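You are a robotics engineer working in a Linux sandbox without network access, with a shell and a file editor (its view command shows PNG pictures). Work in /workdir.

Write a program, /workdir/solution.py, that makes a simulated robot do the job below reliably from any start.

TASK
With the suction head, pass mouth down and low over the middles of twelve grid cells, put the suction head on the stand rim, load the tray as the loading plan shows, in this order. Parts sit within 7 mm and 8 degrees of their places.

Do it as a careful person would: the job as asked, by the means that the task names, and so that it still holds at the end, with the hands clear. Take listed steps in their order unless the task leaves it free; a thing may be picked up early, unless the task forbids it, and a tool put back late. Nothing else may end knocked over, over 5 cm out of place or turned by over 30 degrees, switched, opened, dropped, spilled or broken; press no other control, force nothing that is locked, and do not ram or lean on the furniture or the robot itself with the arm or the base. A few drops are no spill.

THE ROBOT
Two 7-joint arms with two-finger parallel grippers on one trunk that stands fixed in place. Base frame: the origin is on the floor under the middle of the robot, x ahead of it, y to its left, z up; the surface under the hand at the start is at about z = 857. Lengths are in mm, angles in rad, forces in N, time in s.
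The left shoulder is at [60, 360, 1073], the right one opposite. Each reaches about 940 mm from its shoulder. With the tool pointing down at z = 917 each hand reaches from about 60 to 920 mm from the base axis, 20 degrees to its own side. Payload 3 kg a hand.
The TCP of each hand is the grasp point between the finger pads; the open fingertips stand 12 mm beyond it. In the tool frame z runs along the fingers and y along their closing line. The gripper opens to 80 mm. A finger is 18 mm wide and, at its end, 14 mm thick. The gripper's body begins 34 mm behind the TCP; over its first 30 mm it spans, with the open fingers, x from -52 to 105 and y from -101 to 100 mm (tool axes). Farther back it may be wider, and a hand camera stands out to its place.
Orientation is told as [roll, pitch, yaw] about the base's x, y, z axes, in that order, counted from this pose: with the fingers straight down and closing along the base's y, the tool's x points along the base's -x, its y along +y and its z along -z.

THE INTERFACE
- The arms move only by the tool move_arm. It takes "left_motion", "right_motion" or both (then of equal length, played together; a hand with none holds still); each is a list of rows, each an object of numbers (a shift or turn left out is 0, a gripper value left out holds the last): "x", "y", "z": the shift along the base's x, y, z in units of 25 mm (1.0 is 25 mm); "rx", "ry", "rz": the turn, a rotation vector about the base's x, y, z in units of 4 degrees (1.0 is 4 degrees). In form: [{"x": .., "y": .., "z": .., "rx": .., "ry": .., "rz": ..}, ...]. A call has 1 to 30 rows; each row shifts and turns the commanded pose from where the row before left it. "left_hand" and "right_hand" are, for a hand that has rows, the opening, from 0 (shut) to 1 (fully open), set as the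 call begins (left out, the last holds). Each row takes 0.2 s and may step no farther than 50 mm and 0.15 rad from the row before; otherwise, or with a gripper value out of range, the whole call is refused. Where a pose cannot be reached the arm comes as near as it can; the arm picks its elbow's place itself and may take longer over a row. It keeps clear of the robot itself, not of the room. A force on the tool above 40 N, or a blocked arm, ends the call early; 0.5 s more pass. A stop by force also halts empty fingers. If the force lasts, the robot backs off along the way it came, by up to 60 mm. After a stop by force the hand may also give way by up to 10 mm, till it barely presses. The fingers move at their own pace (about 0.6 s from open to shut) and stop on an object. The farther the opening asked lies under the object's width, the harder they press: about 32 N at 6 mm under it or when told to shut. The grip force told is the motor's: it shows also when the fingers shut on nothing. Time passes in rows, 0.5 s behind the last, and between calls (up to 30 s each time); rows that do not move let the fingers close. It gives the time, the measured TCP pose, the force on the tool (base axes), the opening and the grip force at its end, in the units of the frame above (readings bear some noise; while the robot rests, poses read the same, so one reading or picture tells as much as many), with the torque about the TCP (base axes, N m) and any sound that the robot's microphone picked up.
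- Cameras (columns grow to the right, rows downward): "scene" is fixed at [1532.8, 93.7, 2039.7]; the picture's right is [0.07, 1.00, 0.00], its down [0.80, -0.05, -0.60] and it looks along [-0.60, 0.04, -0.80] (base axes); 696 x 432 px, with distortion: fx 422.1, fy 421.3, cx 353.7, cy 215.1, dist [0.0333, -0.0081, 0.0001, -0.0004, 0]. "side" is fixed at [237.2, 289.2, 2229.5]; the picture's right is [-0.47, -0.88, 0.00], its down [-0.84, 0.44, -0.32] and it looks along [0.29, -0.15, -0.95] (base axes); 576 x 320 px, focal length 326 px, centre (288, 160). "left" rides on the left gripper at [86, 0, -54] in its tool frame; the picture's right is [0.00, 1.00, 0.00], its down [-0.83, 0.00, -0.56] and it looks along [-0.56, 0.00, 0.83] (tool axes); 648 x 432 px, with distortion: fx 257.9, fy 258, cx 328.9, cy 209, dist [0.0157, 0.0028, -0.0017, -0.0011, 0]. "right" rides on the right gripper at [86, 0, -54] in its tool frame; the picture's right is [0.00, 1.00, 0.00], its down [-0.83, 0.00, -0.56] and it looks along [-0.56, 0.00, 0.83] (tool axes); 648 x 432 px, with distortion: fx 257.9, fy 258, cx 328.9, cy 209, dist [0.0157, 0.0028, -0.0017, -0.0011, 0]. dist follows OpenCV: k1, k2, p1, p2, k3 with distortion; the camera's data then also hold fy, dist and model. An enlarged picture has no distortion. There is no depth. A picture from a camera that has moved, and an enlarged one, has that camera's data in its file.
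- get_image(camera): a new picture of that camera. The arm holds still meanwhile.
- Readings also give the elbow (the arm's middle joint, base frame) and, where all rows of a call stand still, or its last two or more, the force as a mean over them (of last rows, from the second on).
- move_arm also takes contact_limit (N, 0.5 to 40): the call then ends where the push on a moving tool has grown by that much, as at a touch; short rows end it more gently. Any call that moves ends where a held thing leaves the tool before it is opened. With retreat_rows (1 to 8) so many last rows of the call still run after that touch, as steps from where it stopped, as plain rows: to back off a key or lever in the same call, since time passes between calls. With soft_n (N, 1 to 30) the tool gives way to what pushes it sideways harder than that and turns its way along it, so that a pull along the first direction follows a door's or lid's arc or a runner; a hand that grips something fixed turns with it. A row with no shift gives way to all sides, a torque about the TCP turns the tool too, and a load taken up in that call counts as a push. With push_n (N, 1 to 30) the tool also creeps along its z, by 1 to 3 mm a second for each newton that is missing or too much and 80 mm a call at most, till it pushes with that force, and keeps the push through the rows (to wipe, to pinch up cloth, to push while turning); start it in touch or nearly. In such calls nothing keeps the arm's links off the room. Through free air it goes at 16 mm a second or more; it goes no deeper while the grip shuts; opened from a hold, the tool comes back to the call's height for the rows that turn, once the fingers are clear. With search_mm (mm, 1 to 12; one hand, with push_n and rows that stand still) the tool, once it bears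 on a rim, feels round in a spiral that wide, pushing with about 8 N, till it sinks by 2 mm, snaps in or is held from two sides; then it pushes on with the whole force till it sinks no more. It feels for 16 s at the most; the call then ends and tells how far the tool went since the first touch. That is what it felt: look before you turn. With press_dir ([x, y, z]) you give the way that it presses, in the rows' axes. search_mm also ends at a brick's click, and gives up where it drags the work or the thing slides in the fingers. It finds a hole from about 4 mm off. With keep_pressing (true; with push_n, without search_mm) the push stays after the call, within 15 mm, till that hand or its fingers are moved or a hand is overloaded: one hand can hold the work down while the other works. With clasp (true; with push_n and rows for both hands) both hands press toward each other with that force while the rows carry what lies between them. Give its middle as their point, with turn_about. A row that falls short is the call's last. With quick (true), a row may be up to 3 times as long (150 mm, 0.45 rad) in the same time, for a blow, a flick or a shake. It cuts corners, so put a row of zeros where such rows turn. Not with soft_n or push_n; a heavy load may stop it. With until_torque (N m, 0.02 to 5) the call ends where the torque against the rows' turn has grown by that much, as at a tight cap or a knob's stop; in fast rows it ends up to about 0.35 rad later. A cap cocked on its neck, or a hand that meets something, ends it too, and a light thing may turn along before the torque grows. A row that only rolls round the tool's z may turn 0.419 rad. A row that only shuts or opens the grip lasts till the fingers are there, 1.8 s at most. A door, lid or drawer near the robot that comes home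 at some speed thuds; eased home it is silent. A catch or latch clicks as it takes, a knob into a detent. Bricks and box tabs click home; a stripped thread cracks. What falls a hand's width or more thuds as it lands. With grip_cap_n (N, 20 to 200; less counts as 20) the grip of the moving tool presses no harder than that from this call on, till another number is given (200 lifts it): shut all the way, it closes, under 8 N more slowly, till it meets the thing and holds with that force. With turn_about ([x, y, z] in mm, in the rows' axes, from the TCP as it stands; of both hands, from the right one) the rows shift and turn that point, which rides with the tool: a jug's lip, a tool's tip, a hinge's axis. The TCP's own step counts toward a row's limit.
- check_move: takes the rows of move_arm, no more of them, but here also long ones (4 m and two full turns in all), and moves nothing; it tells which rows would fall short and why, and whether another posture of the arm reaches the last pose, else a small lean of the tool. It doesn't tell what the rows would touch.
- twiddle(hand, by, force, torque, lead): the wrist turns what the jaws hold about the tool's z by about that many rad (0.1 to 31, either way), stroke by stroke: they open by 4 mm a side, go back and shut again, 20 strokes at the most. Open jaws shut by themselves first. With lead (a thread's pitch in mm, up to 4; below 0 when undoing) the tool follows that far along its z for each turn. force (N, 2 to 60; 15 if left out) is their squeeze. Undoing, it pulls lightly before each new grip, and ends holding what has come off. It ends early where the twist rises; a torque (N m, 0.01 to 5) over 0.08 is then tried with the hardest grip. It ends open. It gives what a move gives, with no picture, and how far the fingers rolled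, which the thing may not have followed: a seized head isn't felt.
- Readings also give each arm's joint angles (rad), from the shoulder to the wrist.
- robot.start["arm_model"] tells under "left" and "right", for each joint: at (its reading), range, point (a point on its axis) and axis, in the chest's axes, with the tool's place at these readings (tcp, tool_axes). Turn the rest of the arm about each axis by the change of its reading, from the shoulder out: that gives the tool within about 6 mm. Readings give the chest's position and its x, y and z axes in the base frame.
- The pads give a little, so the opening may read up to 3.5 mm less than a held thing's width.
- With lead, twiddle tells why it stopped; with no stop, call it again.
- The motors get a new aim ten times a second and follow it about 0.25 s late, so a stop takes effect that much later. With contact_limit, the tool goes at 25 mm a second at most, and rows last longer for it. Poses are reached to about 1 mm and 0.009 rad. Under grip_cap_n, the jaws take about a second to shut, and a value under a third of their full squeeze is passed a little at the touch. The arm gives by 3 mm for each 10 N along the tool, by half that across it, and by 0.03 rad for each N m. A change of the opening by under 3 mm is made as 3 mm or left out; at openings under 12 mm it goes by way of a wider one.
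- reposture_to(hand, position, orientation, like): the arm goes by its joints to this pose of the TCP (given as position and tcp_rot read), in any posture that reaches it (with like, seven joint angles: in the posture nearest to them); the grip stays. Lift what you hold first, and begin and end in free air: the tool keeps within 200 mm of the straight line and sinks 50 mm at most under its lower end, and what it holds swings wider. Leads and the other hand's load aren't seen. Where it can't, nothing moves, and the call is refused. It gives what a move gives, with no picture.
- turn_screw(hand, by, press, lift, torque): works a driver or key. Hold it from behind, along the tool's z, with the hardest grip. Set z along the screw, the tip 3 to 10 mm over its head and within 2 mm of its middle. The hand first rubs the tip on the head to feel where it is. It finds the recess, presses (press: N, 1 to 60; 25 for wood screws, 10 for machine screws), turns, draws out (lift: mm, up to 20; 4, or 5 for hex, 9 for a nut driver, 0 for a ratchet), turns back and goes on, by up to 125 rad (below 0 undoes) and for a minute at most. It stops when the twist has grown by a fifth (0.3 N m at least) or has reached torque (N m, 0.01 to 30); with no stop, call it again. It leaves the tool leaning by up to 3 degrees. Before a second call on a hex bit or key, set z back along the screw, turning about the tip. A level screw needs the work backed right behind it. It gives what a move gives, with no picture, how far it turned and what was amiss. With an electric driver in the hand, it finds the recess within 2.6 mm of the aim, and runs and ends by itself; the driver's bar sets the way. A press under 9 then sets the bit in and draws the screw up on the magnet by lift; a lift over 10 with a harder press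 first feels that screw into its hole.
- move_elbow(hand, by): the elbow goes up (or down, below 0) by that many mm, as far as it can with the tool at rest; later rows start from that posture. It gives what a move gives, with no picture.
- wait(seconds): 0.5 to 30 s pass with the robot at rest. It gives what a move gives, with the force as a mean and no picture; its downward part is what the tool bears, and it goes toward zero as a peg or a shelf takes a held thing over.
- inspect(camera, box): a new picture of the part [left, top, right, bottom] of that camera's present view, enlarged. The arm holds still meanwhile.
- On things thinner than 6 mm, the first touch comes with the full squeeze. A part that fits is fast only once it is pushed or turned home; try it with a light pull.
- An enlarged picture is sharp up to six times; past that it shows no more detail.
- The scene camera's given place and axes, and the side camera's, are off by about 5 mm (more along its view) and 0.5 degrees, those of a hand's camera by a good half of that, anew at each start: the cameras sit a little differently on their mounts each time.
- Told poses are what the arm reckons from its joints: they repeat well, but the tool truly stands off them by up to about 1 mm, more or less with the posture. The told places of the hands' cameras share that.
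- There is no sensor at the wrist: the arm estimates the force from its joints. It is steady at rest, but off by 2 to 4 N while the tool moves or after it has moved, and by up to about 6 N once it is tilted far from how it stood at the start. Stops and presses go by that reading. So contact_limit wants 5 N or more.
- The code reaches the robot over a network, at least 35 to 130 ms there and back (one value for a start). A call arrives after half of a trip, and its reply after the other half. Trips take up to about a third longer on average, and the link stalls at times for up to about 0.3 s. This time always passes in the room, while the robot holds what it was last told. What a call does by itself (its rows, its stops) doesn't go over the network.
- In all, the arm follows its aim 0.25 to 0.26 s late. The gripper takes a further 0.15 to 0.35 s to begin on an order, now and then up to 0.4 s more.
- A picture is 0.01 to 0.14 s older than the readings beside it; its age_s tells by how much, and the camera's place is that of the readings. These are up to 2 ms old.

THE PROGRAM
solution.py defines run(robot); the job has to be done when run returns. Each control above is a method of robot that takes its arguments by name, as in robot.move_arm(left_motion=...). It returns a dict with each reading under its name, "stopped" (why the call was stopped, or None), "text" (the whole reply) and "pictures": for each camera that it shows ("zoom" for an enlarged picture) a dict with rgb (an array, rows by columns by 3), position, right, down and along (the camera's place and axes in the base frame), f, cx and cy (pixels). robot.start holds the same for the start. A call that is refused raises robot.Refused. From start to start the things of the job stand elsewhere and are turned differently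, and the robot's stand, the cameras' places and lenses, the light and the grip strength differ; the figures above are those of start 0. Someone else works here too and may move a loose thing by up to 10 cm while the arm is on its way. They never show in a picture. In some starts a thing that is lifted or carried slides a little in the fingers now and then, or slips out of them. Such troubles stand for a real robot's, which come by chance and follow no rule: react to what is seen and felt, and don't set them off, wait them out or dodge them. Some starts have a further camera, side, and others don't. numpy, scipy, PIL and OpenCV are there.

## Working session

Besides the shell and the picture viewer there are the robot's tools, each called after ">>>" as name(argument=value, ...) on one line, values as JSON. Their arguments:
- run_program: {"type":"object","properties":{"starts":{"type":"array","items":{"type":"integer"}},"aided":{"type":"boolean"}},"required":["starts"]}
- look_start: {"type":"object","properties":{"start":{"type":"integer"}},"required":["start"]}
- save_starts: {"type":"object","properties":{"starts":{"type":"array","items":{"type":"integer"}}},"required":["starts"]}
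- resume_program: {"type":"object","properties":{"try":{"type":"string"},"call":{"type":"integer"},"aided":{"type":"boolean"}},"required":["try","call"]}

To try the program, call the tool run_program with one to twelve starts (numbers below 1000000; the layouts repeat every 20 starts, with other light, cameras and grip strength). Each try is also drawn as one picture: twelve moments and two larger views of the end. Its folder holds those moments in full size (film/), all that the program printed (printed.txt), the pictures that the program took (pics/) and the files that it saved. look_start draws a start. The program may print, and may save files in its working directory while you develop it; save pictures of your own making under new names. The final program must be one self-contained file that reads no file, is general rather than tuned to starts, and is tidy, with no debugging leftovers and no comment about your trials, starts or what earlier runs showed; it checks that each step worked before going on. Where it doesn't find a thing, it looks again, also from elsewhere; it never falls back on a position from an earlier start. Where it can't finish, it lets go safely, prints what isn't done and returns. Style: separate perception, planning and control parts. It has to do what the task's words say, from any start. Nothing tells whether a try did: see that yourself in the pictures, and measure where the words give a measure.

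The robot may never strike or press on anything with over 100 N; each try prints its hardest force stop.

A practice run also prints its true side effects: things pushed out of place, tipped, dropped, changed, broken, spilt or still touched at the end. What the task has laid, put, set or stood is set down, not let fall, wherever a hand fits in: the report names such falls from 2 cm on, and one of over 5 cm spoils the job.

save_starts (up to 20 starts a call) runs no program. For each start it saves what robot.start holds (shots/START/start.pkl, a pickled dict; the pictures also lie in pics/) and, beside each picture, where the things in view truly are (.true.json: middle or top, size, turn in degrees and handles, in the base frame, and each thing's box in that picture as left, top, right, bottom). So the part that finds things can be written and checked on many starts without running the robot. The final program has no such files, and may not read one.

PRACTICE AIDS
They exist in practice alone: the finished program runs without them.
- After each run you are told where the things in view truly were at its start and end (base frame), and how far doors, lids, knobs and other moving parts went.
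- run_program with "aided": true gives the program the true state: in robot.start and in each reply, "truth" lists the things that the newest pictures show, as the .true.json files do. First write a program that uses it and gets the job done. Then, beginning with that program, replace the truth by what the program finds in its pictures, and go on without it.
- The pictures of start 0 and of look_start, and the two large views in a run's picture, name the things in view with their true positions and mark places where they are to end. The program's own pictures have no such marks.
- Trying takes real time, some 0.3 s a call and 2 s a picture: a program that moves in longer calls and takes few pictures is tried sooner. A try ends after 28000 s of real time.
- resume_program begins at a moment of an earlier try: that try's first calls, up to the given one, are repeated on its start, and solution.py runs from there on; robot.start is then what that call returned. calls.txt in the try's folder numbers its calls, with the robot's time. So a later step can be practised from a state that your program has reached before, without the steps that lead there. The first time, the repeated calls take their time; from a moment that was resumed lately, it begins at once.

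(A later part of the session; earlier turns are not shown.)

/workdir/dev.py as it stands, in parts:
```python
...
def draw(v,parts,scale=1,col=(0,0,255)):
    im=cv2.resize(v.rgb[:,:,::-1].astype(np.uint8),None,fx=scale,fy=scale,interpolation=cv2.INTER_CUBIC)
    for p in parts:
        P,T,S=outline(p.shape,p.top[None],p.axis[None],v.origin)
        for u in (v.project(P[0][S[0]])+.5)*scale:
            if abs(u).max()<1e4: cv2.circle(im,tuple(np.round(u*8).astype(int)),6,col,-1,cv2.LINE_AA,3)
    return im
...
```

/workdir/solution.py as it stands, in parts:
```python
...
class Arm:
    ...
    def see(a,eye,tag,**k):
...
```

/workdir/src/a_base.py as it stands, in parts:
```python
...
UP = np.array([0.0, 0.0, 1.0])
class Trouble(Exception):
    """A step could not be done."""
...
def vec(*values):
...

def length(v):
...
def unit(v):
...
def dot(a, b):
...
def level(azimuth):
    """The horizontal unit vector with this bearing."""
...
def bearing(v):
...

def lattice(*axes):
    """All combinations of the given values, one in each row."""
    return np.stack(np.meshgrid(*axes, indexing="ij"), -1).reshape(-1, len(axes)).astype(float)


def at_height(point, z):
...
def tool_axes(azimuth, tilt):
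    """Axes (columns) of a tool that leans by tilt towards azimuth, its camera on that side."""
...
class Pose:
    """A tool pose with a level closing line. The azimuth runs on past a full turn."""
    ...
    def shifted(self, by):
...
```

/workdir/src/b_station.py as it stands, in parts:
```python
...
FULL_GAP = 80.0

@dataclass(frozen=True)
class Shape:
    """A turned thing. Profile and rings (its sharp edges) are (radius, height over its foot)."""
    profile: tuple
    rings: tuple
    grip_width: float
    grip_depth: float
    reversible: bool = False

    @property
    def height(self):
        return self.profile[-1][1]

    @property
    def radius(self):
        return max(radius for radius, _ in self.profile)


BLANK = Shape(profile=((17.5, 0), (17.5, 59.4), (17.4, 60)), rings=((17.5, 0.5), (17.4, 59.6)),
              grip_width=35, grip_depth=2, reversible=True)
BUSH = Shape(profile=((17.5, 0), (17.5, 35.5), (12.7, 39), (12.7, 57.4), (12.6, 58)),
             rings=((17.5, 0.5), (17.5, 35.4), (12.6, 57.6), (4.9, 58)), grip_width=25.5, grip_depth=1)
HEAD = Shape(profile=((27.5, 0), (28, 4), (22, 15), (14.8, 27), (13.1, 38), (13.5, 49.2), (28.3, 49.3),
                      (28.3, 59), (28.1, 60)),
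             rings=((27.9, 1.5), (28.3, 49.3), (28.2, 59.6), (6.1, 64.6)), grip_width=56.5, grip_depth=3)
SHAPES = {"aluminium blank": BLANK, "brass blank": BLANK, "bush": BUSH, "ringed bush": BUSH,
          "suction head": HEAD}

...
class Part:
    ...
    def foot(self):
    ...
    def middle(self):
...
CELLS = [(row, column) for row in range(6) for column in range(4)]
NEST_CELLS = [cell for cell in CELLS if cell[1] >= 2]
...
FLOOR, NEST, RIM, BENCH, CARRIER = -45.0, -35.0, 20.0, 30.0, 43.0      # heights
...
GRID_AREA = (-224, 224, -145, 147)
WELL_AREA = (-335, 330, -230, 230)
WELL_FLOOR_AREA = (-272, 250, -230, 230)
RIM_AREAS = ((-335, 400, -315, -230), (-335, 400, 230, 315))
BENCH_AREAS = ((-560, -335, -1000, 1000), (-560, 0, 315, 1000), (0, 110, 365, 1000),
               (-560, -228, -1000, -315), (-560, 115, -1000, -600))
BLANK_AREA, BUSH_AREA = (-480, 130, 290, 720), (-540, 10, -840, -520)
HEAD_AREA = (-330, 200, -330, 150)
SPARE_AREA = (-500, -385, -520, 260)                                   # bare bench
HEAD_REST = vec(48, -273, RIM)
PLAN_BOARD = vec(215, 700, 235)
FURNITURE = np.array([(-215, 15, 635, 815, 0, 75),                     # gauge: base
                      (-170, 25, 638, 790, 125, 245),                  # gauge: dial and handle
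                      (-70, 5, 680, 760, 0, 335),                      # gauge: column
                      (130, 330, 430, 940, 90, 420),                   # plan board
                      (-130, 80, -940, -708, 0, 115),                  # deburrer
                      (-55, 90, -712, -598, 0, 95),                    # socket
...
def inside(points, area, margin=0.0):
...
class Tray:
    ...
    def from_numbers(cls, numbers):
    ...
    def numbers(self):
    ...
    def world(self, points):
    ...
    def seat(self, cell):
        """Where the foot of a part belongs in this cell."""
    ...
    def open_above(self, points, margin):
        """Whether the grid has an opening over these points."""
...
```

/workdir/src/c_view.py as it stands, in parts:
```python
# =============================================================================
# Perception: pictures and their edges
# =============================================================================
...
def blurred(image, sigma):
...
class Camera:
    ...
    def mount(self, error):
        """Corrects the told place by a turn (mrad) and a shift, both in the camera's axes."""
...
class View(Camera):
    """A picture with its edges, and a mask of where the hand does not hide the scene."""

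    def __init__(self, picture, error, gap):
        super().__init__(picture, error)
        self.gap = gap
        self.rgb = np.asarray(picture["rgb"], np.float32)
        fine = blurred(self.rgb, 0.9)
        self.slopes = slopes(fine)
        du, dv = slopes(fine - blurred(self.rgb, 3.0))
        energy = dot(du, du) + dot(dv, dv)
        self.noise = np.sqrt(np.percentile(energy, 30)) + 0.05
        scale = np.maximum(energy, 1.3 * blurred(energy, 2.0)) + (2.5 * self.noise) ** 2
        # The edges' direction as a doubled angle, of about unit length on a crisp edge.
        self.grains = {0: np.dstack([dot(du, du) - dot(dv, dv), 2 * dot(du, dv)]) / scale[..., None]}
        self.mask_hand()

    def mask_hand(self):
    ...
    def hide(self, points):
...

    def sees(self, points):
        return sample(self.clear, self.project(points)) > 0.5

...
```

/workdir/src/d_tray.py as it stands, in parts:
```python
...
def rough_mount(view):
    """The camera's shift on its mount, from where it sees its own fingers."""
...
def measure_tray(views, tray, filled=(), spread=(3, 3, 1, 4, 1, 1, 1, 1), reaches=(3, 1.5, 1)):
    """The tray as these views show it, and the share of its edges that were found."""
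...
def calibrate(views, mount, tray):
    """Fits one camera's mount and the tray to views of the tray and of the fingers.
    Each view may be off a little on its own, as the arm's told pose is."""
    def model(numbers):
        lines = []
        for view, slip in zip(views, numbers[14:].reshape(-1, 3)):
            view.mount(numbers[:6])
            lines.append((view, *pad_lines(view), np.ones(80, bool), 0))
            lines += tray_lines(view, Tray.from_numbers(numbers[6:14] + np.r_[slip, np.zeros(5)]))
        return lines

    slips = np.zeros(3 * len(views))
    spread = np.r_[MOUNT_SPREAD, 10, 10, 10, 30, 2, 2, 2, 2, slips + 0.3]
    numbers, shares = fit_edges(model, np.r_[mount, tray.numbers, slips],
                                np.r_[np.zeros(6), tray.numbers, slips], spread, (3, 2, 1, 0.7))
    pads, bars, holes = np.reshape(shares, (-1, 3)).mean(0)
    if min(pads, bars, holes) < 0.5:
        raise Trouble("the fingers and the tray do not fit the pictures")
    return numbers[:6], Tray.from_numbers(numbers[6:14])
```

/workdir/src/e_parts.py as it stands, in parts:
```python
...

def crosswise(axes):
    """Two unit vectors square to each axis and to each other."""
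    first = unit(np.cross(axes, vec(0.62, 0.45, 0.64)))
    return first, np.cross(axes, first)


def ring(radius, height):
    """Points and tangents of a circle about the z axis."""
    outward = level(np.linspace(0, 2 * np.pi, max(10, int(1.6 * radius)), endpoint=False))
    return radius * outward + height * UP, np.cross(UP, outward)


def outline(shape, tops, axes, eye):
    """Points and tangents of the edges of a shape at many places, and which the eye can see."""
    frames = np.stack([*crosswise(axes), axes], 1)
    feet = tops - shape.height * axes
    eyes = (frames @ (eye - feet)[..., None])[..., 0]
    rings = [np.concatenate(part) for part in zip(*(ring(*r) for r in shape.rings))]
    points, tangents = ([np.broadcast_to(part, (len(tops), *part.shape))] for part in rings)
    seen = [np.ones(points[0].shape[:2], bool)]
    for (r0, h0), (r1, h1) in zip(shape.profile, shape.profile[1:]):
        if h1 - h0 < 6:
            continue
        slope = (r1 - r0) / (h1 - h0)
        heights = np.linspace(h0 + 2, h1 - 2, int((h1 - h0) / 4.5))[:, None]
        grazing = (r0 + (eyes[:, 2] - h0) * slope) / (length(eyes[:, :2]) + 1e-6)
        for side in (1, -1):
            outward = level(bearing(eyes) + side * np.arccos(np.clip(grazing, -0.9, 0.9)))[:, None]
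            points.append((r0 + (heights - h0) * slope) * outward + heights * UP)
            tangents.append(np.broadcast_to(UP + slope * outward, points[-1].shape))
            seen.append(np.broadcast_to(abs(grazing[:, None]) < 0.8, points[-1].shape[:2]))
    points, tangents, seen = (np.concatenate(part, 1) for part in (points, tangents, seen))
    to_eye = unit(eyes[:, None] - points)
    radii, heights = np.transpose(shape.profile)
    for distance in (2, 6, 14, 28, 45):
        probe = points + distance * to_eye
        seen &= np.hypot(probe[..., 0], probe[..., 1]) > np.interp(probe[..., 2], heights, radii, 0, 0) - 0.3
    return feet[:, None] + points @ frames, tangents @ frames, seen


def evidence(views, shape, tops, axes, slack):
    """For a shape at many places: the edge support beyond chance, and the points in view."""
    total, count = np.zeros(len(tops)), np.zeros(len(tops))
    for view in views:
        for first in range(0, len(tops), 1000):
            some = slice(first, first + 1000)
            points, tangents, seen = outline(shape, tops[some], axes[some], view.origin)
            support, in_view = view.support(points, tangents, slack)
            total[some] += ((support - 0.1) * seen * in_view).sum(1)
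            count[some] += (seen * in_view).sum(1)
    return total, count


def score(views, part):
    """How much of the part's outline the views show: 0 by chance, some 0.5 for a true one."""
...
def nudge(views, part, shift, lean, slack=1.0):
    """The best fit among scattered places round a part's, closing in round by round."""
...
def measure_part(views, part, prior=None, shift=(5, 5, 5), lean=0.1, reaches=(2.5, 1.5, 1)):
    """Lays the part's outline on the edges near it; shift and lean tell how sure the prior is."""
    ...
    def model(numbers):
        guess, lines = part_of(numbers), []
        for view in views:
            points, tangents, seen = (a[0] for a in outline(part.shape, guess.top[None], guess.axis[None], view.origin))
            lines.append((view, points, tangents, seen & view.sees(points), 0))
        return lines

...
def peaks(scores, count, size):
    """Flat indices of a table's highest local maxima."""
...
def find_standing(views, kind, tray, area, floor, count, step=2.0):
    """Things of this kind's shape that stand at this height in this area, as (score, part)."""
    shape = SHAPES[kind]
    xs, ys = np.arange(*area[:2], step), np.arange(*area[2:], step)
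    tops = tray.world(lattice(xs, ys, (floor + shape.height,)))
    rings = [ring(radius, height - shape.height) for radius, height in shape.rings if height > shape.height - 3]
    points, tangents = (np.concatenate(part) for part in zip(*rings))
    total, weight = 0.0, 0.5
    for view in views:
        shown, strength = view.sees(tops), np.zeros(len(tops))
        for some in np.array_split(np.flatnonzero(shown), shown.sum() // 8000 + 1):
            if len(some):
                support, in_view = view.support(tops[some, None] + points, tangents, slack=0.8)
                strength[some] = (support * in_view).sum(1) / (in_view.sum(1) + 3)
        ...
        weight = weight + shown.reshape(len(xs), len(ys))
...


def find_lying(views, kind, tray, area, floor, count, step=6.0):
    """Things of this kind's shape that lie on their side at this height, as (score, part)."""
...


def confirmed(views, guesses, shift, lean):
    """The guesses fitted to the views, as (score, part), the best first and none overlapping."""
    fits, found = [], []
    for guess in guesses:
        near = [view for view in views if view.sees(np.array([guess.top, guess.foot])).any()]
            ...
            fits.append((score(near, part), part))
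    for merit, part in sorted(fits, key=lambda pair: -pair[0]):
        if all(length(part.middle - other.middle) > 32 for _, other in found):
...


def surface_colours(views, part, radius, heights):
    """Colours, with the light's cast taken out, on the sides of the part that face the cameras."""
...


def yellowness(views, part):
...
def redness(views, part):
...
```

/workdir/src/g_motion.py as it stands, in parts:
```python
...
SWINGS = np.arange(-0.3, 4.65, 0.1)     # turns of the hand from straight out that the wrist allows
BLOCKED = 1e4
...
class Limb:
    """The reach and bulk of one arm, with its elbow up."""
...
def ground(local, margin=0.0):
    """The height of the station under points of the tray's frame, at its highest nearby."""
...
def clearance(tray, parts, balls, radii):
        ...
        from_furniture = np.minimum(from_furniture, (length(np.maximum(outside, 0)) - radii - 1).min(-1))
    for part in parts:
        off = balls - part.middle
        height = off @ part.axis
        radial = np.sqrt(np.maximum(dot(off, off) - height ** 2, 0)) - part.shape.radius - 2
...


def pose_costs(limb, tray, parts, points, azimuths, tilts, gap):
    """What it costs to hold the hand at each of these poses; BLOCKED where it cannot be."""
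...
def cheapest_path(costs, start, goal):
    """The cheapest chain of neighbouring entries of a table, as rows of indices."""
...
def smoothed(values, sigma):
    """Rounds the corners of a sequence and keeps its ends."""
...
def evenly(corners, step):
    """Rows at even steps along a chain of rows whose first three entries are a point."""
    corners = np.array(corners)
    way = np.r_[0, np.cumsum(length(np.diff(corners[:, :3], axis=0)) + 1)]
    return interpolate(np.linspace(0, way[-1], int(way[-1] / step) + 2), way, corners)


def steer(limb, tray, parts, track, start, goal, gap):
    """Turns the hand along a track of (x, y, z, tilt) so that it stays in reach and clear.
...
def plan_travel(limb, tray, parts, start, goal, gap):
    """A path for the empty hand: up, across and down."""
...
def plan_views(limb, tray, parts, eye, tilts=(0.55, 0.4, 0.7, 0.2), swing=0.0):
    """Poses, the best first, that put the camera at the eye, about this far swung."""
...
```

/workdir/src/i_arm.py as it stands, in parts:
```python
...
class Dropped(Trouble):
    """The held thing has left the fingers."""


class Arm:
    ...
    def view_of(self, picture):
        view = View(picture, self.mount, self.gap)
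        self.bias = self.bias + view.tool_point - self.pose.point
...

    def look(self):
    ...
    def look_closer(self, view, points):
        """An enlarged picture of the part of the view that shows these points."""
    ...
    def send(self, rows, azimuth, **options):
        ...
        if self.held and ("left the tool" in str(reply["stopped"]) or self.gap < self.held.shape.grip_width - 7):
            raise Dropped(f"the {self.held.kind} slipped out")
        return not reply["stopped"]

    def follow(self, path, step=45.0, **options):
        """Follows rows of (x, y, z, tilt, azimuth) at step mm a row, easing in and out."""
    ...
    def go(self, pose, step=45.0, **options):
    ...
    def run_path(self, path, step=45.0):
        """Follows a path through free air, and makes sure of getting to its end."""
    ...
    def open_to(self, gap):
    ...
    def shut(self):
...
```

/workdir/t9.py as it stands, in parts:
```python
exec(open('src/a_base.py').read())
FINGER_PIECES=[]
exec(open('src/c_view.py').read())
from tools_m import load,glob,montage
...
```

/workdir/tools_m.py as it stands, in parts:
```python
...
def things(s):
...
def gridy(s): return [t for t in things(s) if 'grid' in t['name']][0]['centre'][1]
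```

View /workdir/v/a.png

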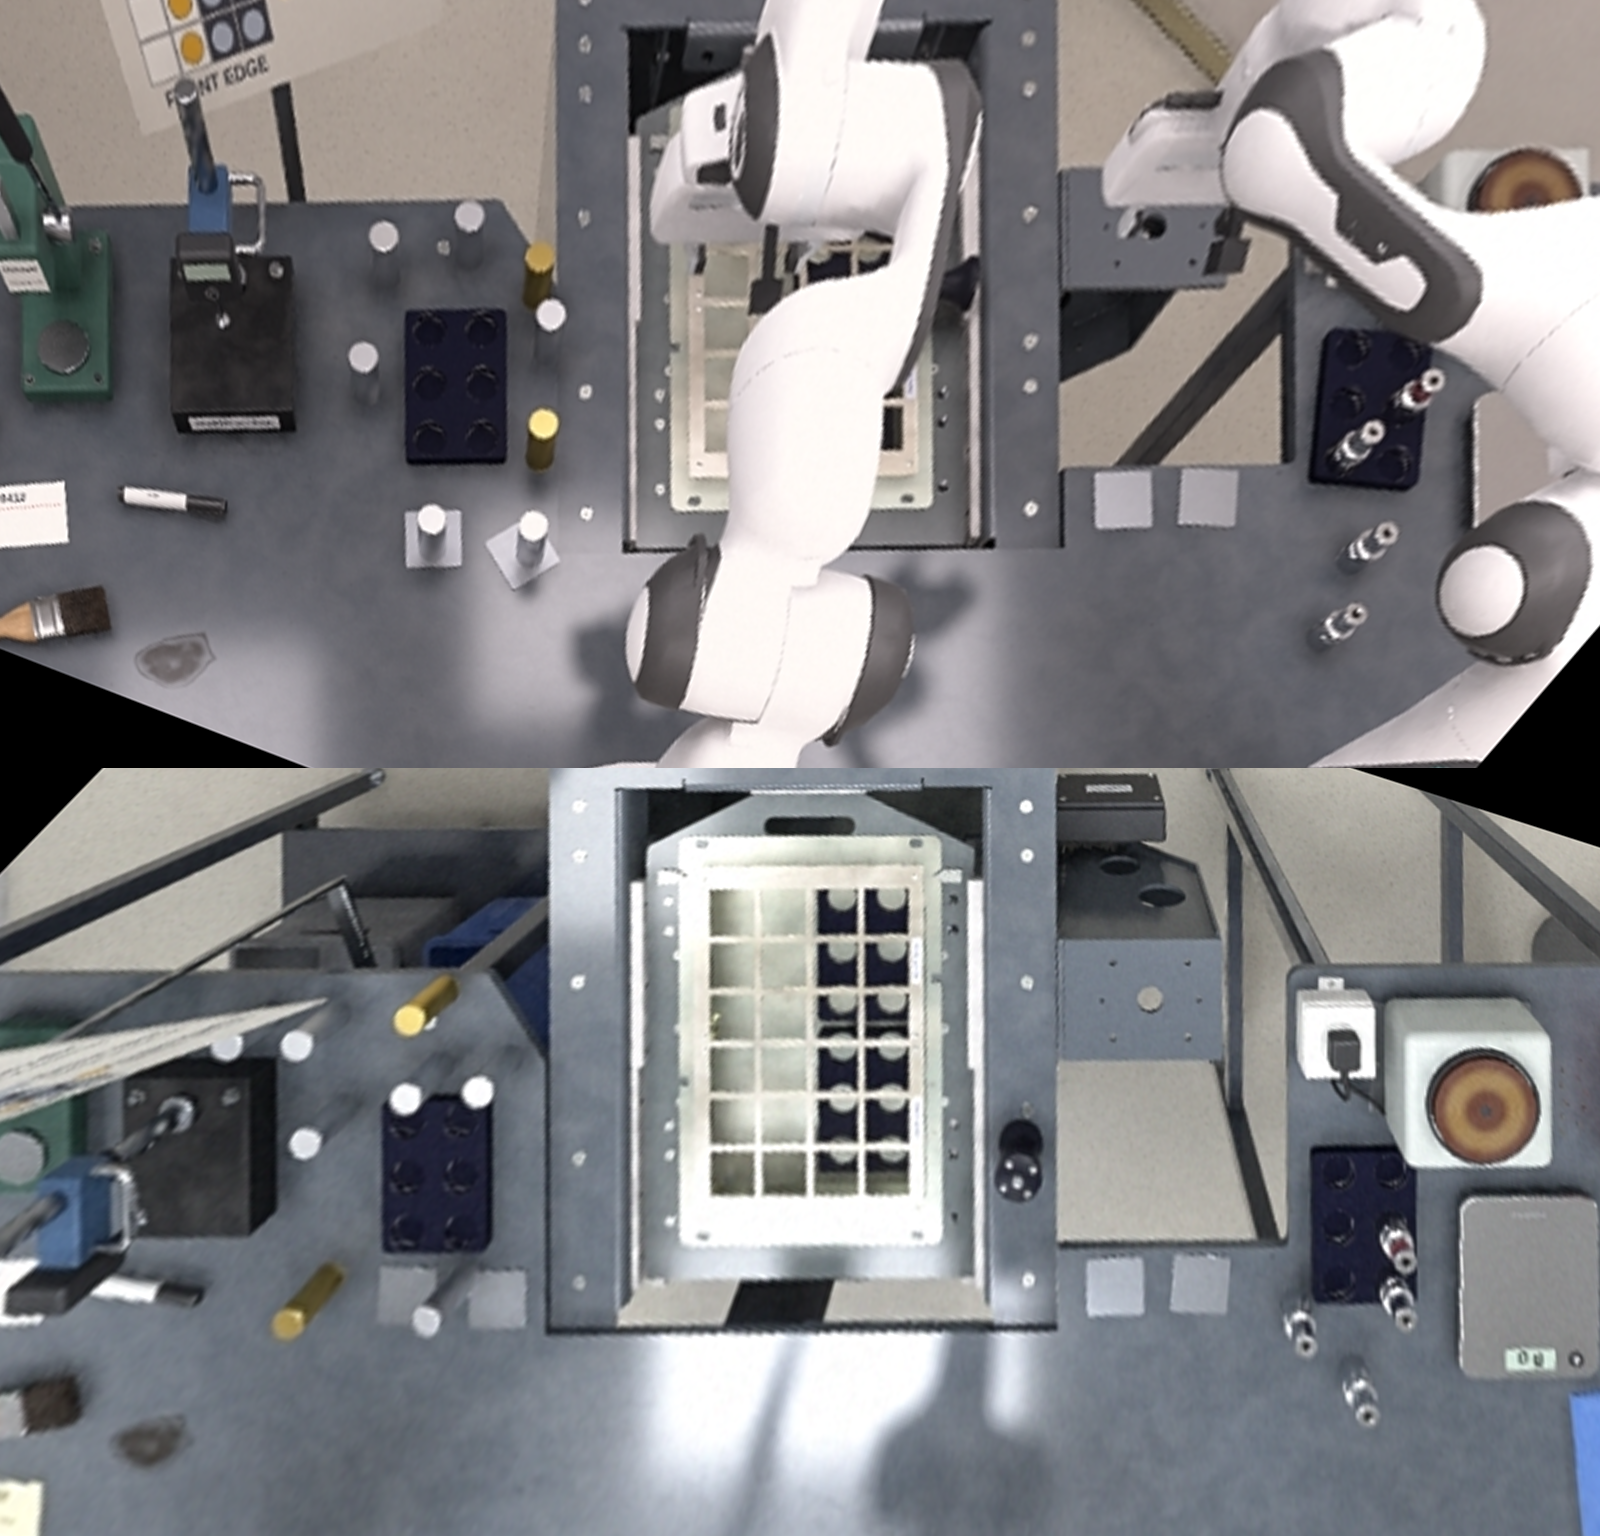

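```bash
cd /workdir; python - <<'E'
s=open('src/b_station.py').read()
s=s.replace('''    @property
    def lean(self):
        return np.arccos(np.clip(self.axis[2], -1, 1))
''','''    @property
    def lean(self):
        return np.arccos(np.clip(self.axis[2], -1, 1))

    @property
    def bottom(self):
        return min(self.top[2], self.foot[2]) - self.shape.radius * np.sin(self.lean)

    def in_tool(self, point, axes):
        return Part(self.kind, (self.top - point) @ axes, self.axis @ axes)

    def in_room(self, point, axes):
        return Part(self.kind, point + axes @ self.top, axes @ self.axis)

    def move_to(self, other):
        self.top, self.axis = other.top, other.axis
''')
a=s.index('BLANK_AREA, BUSH_AREA'); b=s.index('HEAD_REST =')
s=s[:a]+'''BLANK_AREA, BUSH_AREA = (-440, 130, 290, 700), (-540, 10, -820, -540)
HEAD_AREA = (-270, 130, -330, -110)
SPARE_AREA = (-470, -385, -520, 260)                                   # bare bench
LEVELS = ([(BENCH + 1, area) for area in BENCH_AREAS] + [(RIM, area) for area in RIM_AREAS]
          + [(CARRIER, (-260, 0, 340, 530)), (CARRIER, (-330, -60, -810, -610)),
             (0, WELL_FLOOR_AREA), (NEST, GRID_AREA), (FLOOR, WELL_FLOOR_AREA)])
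'''+s[b:]
s=s.replace('''@dataclass
class Tray:''','''def overlap(a, b):
    return max(a[0], b[0]), min(a[1], b[1]), max(a[2], b[2]), min(a[3], b[3])


def square_about(point, half):
    return point[0] - half, point[0] + half, point[1] - half, point[1] + half


@dataclass
class Tray:''')
s+='''
    def hides(self, points, eye):
        """Whether the grid or its nests may be in the way from the eye to these points."""
        depth = self.centre[2] - points[..., 2]
        if depth.max() <= 0:
            return depth > 0
        sight = eye - points
        at_grid = points + sight * (depth / sight[..., 2])[..., None]
        below = (depth > 0) & inside(self.local(at_grid), GRID_AREA)
        return below & ((depth > 2 - NEST) | ~self.open_above(at_grid, 0))
'''
open('src/b_station.py','w').write(s)

s=open('src/c_view.py').read()
s=s.replace('''    def __init__(self, picture, error, gap):
        super().__init__(picture, error)
        self.gap = gap
''','''    def __init__(self, picture, error, gap, tray=None):
        super().__init__(picture, error)
        self.gap, self.tray = gap, tray
''')
open('src/c_view.py','w').write(s)

s=open('src/e_parts.py').read()
s=s.replace('''def outline(shape, tops, axes, eye):
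    """Points and tangents of the edges of a shape at many places, and which the eye can see."""
''','''def outline(shape, tops, axes, view):
    """Points and tangents of the edges of a shape at many places, and which face the view."""
''')
s=s.replace("(frames @ (eye - feet)","(frames @ (view.origin - feet)")
s=s.replace('''    return feet[:, None] + points @ frames, tangents @ frames, seen
''','''    points = feet[:, None] + points @ frames
    if view.tray:
        seen &= ~view.tray.hides(points, view.origin)
    return points, tangents @ frames, seen
''')
s=s.replace("axes[some], view.origin)","axes[some], view)").replace("guess.axis[None], view.origin))","guess.axis[None], view))")
a=s.index('def find_lying'); b=s.index('def confirmed')
s=s[:a]+'''def find_leaning(views, kind, tray, area, floor, count, lean, step=6.0):
    """Things of this kind's shape that lean so far, or lie, at this height, as (score, part)."""
    shape = SHAPES[kind]
    xs, ys = np.arange(*area[:2], step), np.arange(*area[2:], step)
    middles = tray.world(lattice(xs, ys, (floor + shape.radius * np.sin(lean) + shape.height / 2 * np.cos(lean),)))
    ways = np.linspace(0, 2 * np.pi, int(20 * np.sin(lean) + 0.5), endpoint=False)
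    ways = ways[ways < np.pi] if shape.reversible and lean > 1.5 else ways
    axes = np.sin(lean) * level(ways) + np.cos(lean) * UP
    totals = np.array([evidence(views, shape, middles + axis * shape.height / 2, np.tile(axis, (len(middles), 1)), 2.5)[0]
                       for axis in axes])
    guesses = [Part(kind, middles[k] + axes[way] * shape.height / 2, axes[way])
               for k in peaks(totals.max(0).reshape(len(xs), len(ys)), count, 3)
               for way in np.argsort(-totals[:, k])[:2]]
    return confirmed(views, guesses, vec(2.5, 2.5, 3), 0.1)


'''+s[b:]
a=s.index('    for merit, part in sorted(fits'); b=s.index('def surface_colours')
s=s[:a].replace("    fits, found = [], []\n","    fits = []\n").replace('as (score, part), the best first and none overlapping."""','as (score, part)."""')+'''    return fits


'''+s[b:]
s+='''

def kind_by_colour(views, part):
    if part.shape is BLANK:
        return "brass blank" if yellowness(views, part) > 0.13 else "aluminium blank"
    if part.shape is BUSH:
        return "ringed bush" if redness(views, part) > 0.09 else "bush"
    return part.kind


def find_parts(views, kind, tray, area, lean, known):
    """Things of this kind's shape and about this lean in an area, other than the known ones."""
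    fits, found = [], []
    for floor, ground_area in LEVELS:
        patch = overlap(area, np.add(ground_area, (-12, 12, -12, 12)))
        size = (patch[1] - patch[0]) * (patch[3] - patch[2])
        if patch[1] - patch[0] > 12 and patch[3] - patch[2] > 12:
            count = 3 + int(size / 30000) + sum(inside(tray.local(part.top), patch) for part in known)
            fits += (find_leaning(views, kind, tray, patch, floor, count, lean) if lean
                     else find_standing(views, kind, tray, patch, floor, 2 * count))
    for merit, part in sorted(fits, key=lambda pair: -pair[0]):
        free = all(length(part.middle - other.middle) > 33 for other in known + found)
        if merit > SURE and free and not any(inside(tray.local(part.middle), box) for box in FURNITURE):
            found.append(replace(part, kind=kind_by_colour(views, part)))
    return found


def refind(view, part, shift=(2, 2, 2), lean=0.05):
    """The part as one view shows it close to where it is thought to be, or None."""
    fits = [measure_part([view], guess, part, 2 * vec(*shift), 2 * lean)
            for guess in (part, nudge([view], part, vec(*shift), lean))]
    merits = [score([view], fit) for fit in fits]
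    best = int(merits[1] > merits[0] + 0.02)
    return fits[best] if merits[best] > SURE else None


def in_plain_view(view, part):
    points, _, seen = outline(part.shape, part.top[None], part.axis[None], view)
    return view.sees(points[seen]).mean() > 0.85 and unit(view.origin - part.top)[2] > 0.6
'''
s=s.replace('''def crosswise(axes):''','''SURE = 0.27                 # the score from which an outline counts as found


def crosswise(axes):''')
open('src/e_parts.py','w').write(s)

s=open('src/c_view.py').read()
s=s.replace('''    def sees(self, points):''','''    def hide_part(self, part):
        corners = lattice((-1, 1), (-1, 1), (0, 1)) * vec(part.shape.radius, part.shape.radius, part.shape.height)
        self.hide(part.foot + corners @ np.array([*crosswise(part.axis), part.axis]))

    def sees(self, points):''')
open('src/c_view.py','w').write(s)
s=open('src/e_parts.py').read()
a=s.index('def crosswise'); b=s.index('def ring(')
cw=s[a:b]; s=s[:a]+s[b:]
open('src/e_parts.py','w').write(s)
s=open('src/a_base.py').read()
s=s.replace('def lattice(',cw+'def lattice(')
open('src/a_base.py','w').write(s)

s=open('src/g_motion.py').read()
s=s.replace('''    """Rows at even steps along a chain of rows whose first three entries are a point."""
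    corners = np.array(corners)
    way = np.r_[0, np.cumsum(length(np.diff(corners[:, :3], axis=0)) + 1)]
''','''    """Rows at even steps along a chain of rows of (x, y, z, tilt)."""
    corners = np.array(corners)
    way = np.r_[0, np.cumsum(length(np.diff(corners, axis=0) * vec(1, 1, 1, 120)) + 1)]
''')
s=s.replace('''    for part in parts:
        off = balls - part.middle
''','''    low, high = balls.reshape(-1, 3).min(0) - 110, balls.reshape(-1, 3).max(0) + 110
    for part in parts:
        if (part.middle < low).any() or (part.middle > high).any():
            continue
        off = balls - part.middle
''')
open('src/g_motion.py','w').write(s)
s=open('src/i_arm.py').read()
s=s.replace("View(picture, self.mount, self.gap)","View(picture, self.mount, self.gap, self.tray)")
open('src/i_arm.py','w').write(s)
s=open('dev.py').read()
s=s.replace("p.axis[None],v.origin)","p.axis[None],v)")
open('dev.py','w').write(s)
E
cat > src/h_transfer.py <<'E'
# =============================================================================
# Planning: grips, places and routes for a held part
# =============================================================================

TILTS = np.arange(-0.7, 1.01, 0.05)
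EASY_HOLD = 0.5             # the tool's tilt to a part at which the camera sees it best
SWEEP_HEIGHT, SWEEP_COUNT = 8.0, 12


@dataclass
class Grip:
    cost: float
    pose: Pose
    opening: float
    held: Part              # the part as it will sit in the tool frame


@dataclass
class Placing:
    cost: float
    spot: np.ndarray
    pose: Pose


def hold_of(held):
    """The tool's tilt at which the held part is upright."""
    return np.arctan2(held.axis[0], -held.axis[2])


def hang(held, tilt):
    """How far the held part reaches below the tool point."""
    return -held.in_room(np.zeros(3), tool_axes(0, tilt)).bottom


def holding(held, spots, azimuths, tilt):
    """The tool points at which the held part rests with its foot on these spots."""
    return spots - (tool_axes(azimuths, tilt) @ held.foot) * vec(1, 1, 0) + hang(held, tilt) * UP


def release_gap(held):
    return min(held.shape.grip_width + 14, FULL_GAP)


def place_costs(limb, tray, parts, held, spots, tilt):
    """Costs and azimuths, by spot and swing, of holding the part just over these spots."""
    azimuths = limb.azimuth(spots[:, None], SWINGS)
    points = holding(held, spots[:, None], azimuths, tilt)
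    points[..., 2] = np.maximum(points[..., 2], tray.centre[2] + 19)
    return pose_costs(limb, tray, parts, points, azimuths, tilt, release_gap(held)), azimuths


def plan_placing(limb, tray, parts, held, spots, tilt=None):
    """The best way to put the part on one of the spots, the earlier preferred: upright, or,
    with a tilt given, as it lies then and with its top towards the shoulder."""
    lying, tilt = tilt is not None, hold_of(held) if tilt is None else tilt
    costs, azimuths = place_costs(limb, tray, parts, held, spots, tilt)
    costs += np.arange(len(spots))[:, None]
    if lying:
        costs += 20 * dot(tool_axes(azimuths, tilt) @ held.axis, unit(spots - limb.shoulder)[:, None]) + 20
    best = np.unravel_index(costs.argmin(), costs.shape)
    spot, azimuth = spots[best[0]], azimuths[best]
    return Placing(costs[best], spot, Pose(holding(held, spot, azimuth, tilt), azimuth, tilt))


def grips(limb, tray, parts, part):
    """The ways to take the part, as the best one for each hold."""
    shape, best = part.shape, {}
    lying = part.lean > 1.0
    ends = [part] + [Part(part.kind, part.foot, -part.axis)] * int(lying and shape.reversible)
    swings, tilts = lattice(SWINGS, TILTS).T
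    for end in ends:
        depth = 7 if lying else shape.grip_depth
        centre = end.top - depth * end.axis
        azimuths = limb.azimuth(centre, swings)
        axes = tool_axes(azimuths, tilts)
        along = end.axis @ axes                                  # the part's axis in the tool frame
        holds, skews = np.arctan2(along[:, 0], -along[:, 2]), abs(along[:, 1])
        lead = 0 if lying else np.maximum(12 * np.sin(holds) - 9 * np.cos(holds), 0)[:, None]
        points = centre - lead * unit(np.cross(end.axis, axes[..., 1]))
        floor = tray.centre[2] + ground(tray.local(centre[None]))[0]
        raised = max(floor + 16 - centre[2], 0)
        points[:, 2] += raised
        costs = 3 * abs(holds - EASY_HOLD) + (30 if lying else 8) * skews + raised
        usable = (skews < (0.6 if lying else 0.25)) & (abs(holds) < 1.8) & (raised < 9)
        opening = min(shape.grip_width + (34 if lying else 20), FULL_GAP)
        costs[usable] += pose_costs(limb, tray, parts, points[usable], azimuths[usable], tilts[usable], opening)
        for k in np.flatnonzero(usable & (costs < BLOCKED)):
            key = round(holds[k] / 0.05)
            if key not in best or costs[k] < best[key].cost:
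                held = squeezed(end.in_tool(points[k], axes[k]))
                best[key] = Grip(costs[k], Pose(points[k], azimuths[k], tilts[k]), opening, held)
    return sorted(best.values(), key=lambda grip: grip.cost)


def squeezed(held):
    """The part in the tool frame once the pads have centred and squared it."""
    return Part(held.kind, held.top * vec(1, 0, 1), unit(held.axis * vec(1, 0, 1)))


def best_grip(options, cost_of_use):
    """The grip that costs least together with its use, or None."""
    best, least = None, BLOCKED
    for grip in options:
        if grip.cost < least and (cost := grip.cost + cost_of_use(grip)) < least:
            best, least = replace(grip, cost=cost), cost
    return best


def spare_spots(tray, parts):
    """Free spots on the bare bench, those midway between the arms first."""
    spots = tray.world(lattice(np.linspace(*SPARE_AREA[1::-1], 2), np.arange(*SPARE_AREA[2:], 65), (BENCH,)))
    spots = [spot for spot in spots if all(length((spot - part.middle)[:2]) > 110 for part in parts)]
    return np.array(sorted(spots, key=lambda spot: abs(spot[1]) - spot[0])[:8]).reshape(-1, 3)


def rim_spots(tray, parts):
    """Free spots on the stand's rim, from the head's resting place towards the robot."""
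    spots = tray.world(HEAD_REST - np.outer(np.arange(0, 200, 20), (1, 0, 0)))
    return np.array([spot for spot in spots if all(length(spot - part.foot) > 75 for part in parts)]).reshape(-1, 3)


def plan_sweep(limb, tray, parts, held):
    """The cells that the held head can pass over, in a winding line from the front, with
    the azimuth for each."""
    cells = sorted(CELLS, key=lambda cell: (cell[0], cell[1] * (-1) ** (cell[0] + 1)))
    costs, azimuths = place_costs(limb, tray, parts, held, tray.middles(cells) + SWEEP_HEIGHT * UP, hold_of(held))
    return [(cell, row[cost.argmin()]) for cell, cost, row in zip(cells, costs, azimuths) if cost.min() < BLOCKED]


def sweep_cost(limb, tray, parts, held):
    """What it costs to sweep in this hold, the front rows above all, and to rest the head."""
    cells = [cell for cell, _ in plan_sweep(limb, tray, parts, held)]
    if len(cells) < SWEEP_COUNT:
        return BLOCKED
    missed = len(set(CELLS[:SWEEP_COUNT]) - set(cells))
    return 10 * missed + plan_placing(limb, tray, parts, held, rim_spots(tray, parts)).cost


def carry_height(tray, parts, points, radius):
    """How high the bottom of a carried part has to be over these points."""
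    height = ground(tray.local(points), radius + 10)
    height = tray.centre[2] + np.where(height < BENCH, height, CARRIER) + 11
    for part in parts:
        ends = np.linspace(part.top, part.foot, 3)
        near = length((points[..., None, :] - ends)[..., :2]).min(-1) < radius + part.shape.radius + 9
        top = ends[:, 2].max() + part.shape.radius * np.sin(part.lean) + 4 * (part.shape is HEAD)
        height = np.where(near, np.maximum(height, top + 11), height)
    return height


def plan_route(limb, tray, parts, radius, start, goal, tilt, step=12.0):
    """Points for the bottom of a carried part: low, round what stands about, and over firm ground."""
    xs, ys = np.arange(-560, 260, step), np.arange(-900, 900, step)
    local = lattice(xs, ys, (0,)).reshape(len(xs), len(ys), 3)
    points = tray.world(local)
    firm = sum(inside(local, np.add(area, (-1, 1, -1, 1))) for area in BENCH_AREAS + RIM_AREAS) > 0
    risk = np.select([firm, inside(local, GRID_AREA), inside(local, WELL_FLOOR_AREA)], [0.0, 1.0, 3.0], 12.0)
    climb = np.maximum(carry_height(tray, parts, points, radius + 8) - tray.centre[2] - CARRIER - 11, 0)
    out = length((points - limb.shoulder)[..., :2])
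    farthest = max(length((np.array([start, goal]) - limb.shoulder)[:, :2]).max(), 800)
    costs = 1 + blurred(risk, 2.5) + blurred(climb, 0.8) / 4 + 50 * ((out > farthest + 3) | (out < 330))
    for box in FURNITURE:
        costs += 50 * inside(local, box, -45) * (box[4] < 150)
    ends = [tuple(np.clip(np.round((tray.local(p)[:2] - (xs[0], ys[0])) / step), 0, np.array(costs.shape) - 1).astype(int))
            for p in (start, goal)]
    route = smoothed(np.r_[[start], points[tuple(cheapest_path(costs, *ends)[1:-1].T)], [goal]], 1.2)
    needed = carry_height(tray, parts, route, radius)
    way = np.r_[0, np.cumsum(length(np.diff(route[:, :2], axis=0)))]
    route[:, 2] = (needed - 0.5 * np.maximum(abs(way[:, None] - way) - 2 * step, 0)).max(1)
    return route


def plan_carry(limb, tray, parts, held, start, goal):
    """A path that takes the held part, at the goal's tilt, to just above the goal's point."""
    radius = held.shape.radius if abs(goal.tilt - hold_of(held)) < 0.3 else held.shape.height
    route = plan_route(limb, tray, parts, radius, start.point, goal.point, goal.tilt)
    route[:, 2] += hang(held, goal.tilt)
    lifted = at_height(start.point, max(start.point[2], route[0, 2]))
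    corners = [np.r_[start.point, start.tilt], np.r_[lifted, start.tilt], np.r_[lifted, goal.tilt]]
    for rise in (0, 30, 80):
        track = evenly(np.r_[corners, np.c_[route + rise * UP, np.full(len(route), goal.tilt)],
                             [np.r_[route[-1], goal.tilt]]], 12)
        path = steer(limb, tray, parts, track, start, goal, held.shape.grip_width)
        if path is not None:
            return path
    raise Trouble(f"no clear way for the {held.kind}")
E
cat > src/j_job.py <<'E'
# =============================================================================
# Control: looking about
# =============================================================================

class Astray(Trouble):
    """A part is not where it was last seen."""

    def __init__(self, part):
        super().__init__(f"the {part.kind} is not where it was")
        self.part = part


class Lookout:
    """Both arms, and what their cameras have found."""

    def __init__(self, robot):
        self.robot = robot
        self.arms = [Arm(robot, name) for name in ("left", "right")]
        self.tray = None
        self.parts = []
        self.parked = set()

    def others(self, part):
        return [other for other in self.parts if other is not part]

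    def nearest_arms(self, point):
        return sorted(self.arms, key=lambda arm: length(point - arm.limb.shoulder))

    def travel(self, arm, pose):
        """Moves an empty hand, with the other arm out of its way."""
        for other in self.arms:
            if other is not arm:
                self.park(other)
        self.parked.discard(arm)
        arm.run_path(plan_travel(arm.limb, self.tray, self.parts, arm.pose, pose, arm.gap))

    def park(self, arm):
        if arm not in self.parked:
            point = arm.limb.shoulder + vec(370, arm.limb.side * 230, 110)
            pose = Pose(point, arm.limb.azimuth(point, 2.2), 0.3)
            arm.run_path(plan_travel(arm.limb, self.tray, self.parts, arm.pose, pose, arm.gap))
            self.parked.add(arm)

    def view_from(self, arm, eye, swing=0.0):
        """A picture from the eye, or from as near to it as the arm gets."""
        outward = (eye - arm.limb.shoulder) * vec(1, 1, 0)
        for limit in 870 - 75 * swing - np.arange(0, 600, 50):
            nearer = eye - unit(outward) * max(length(outward) - limit, 0)
            for pose in plan_views(arm.limb, self.tray, self.parts, nearer, swing=swing)[:1]:
                self.travel(arm, pose)
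                if arm.gap < FULL_GAP - 2:
                    arm.open_to(FULL_GAP)
                return arm.look()
        raise Trouble("no place to look from")

    def find_tray(self):
        views = []
        for arm in self.arms:
            picture = self.robot.start["pictures"][arm.name]
            arm.mount = rough_mount(arm.view_of(picture))
            views.append(arm.view_of(picture))
        self.tray = find_tray(views)
        for ahead, aside in ((750, 130), (650, -60), (750, 330)):
            if self.tray is None:
                views = [self.view_from(arm, vec(ahead, arm.limb.side * aside, 1250)) for arm in self.arms]
                self.tray = find_tray(views)
        if self.tray is None:
            raise Trouble("the tray was not found")

    def calibrate(self, arm):
        """Finds how this arm's camera sits on its mount; gives the views taken for that."""
        views = []
        for shift in (0, 35):
            for eye, swing in (((-170, -65, 330), 3.0), ((-130, -130, 260), 1.3), ((-80, -60, 230), 0.0)):
                views.append(self.view_from(arm, self.tray.world(vec(*eye) + shift), swing))
            if fit := calibrate(views, arm.mount, self.tray):
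                arm.mount, arm.tray = fit
                self.tray = arm.tray
                for view in views:
                    view.mount(arm.mount)
                return views
        raise Trouble(f"the {arm.name} camera does not show the tray as it should")

    def read_plan(self):
        board = self.tray.world(PLAN_BOARD)
        arm = self.nearest_arms(board)[0]
        for place in ((-130, 450, 320), (-200, 520, 360), (-90, 390, 280), (-260, 400, 330)):
            point = self.tray.world(vec(*place))
            self.travel(arm, Pose(point, bearing(board - point) + np.pi, -0.7))
            closer = arm.look_closer(arm.look(), board + lattice((-60, 60), (-200, 200), (-130, 170)))
            if plan := read_plan(closer):
                return plan
        raise Trouble("the loading plan could not be read")

    def look_over(self, arm, area, height, swing):
        """Views from spread over an area, taken along a winding line."""
        xs, ys = (np.linspace(low, high, 2 * max(2, round((high - low) / 210)) + 1)[1::2]
                  for low, high in (area[:2], area[2:]))
        eyes = [vec(x, y, height) for row, x in enumerate(xs) for y in ys[::(-1) ** row]]
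        return [self.view_from(arm, self.tray.world(eye), swing) for eye in eyes]

    def search(self, kinds, area, views=()):
        """Looks in and then round an area till it has found new parts of these kinds."""
        missing = Counter(kinds)
        arms = self.nearest_arms(self.tray.world(vec(np.mean(area[:2]), np.mean(area[2:]), 0)))
        for arm, margin, height, swing in ((arms[0], 0, 310, 0), (arms[0], 110, 340, 1.2), (arms[0], 280, 340, 0)):
            wider = overlap(np.add(area, margin * vec(-1, 1, -1, 1)), (-560, 330, -950, 950))
            views = [*views, *self.look_over(arm, wider, height, swing)]
            for lean in (0, np.pi / 2, 0.45, 0.95):
                found = find_parts(views, next(missing.elements()), arm.tray, wider, lean, self.parts)
                self.parts += found
                missing -= Counter(part.kind for part in found)
                if not missing:
                    return True
        return False

    def relocate(self, part):
        self.parts.remove(part)
        return self.search([part.kind], square_about(self.tray.local(part.middle), 125))

    def review(self, arm, part):
        """Measures a part anew, and makes sure that those round it are still in their places."""
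        view = arm.look()
        for other in [part] + self.others(part):
            if other is part or (length(other.top - part.top) < 170 and in_plain_view(view, other)):
                fit = refind(view, other)
                if fit is None:
                    raise Astray(other)
                if other is part:
                    part.move_to(fit)


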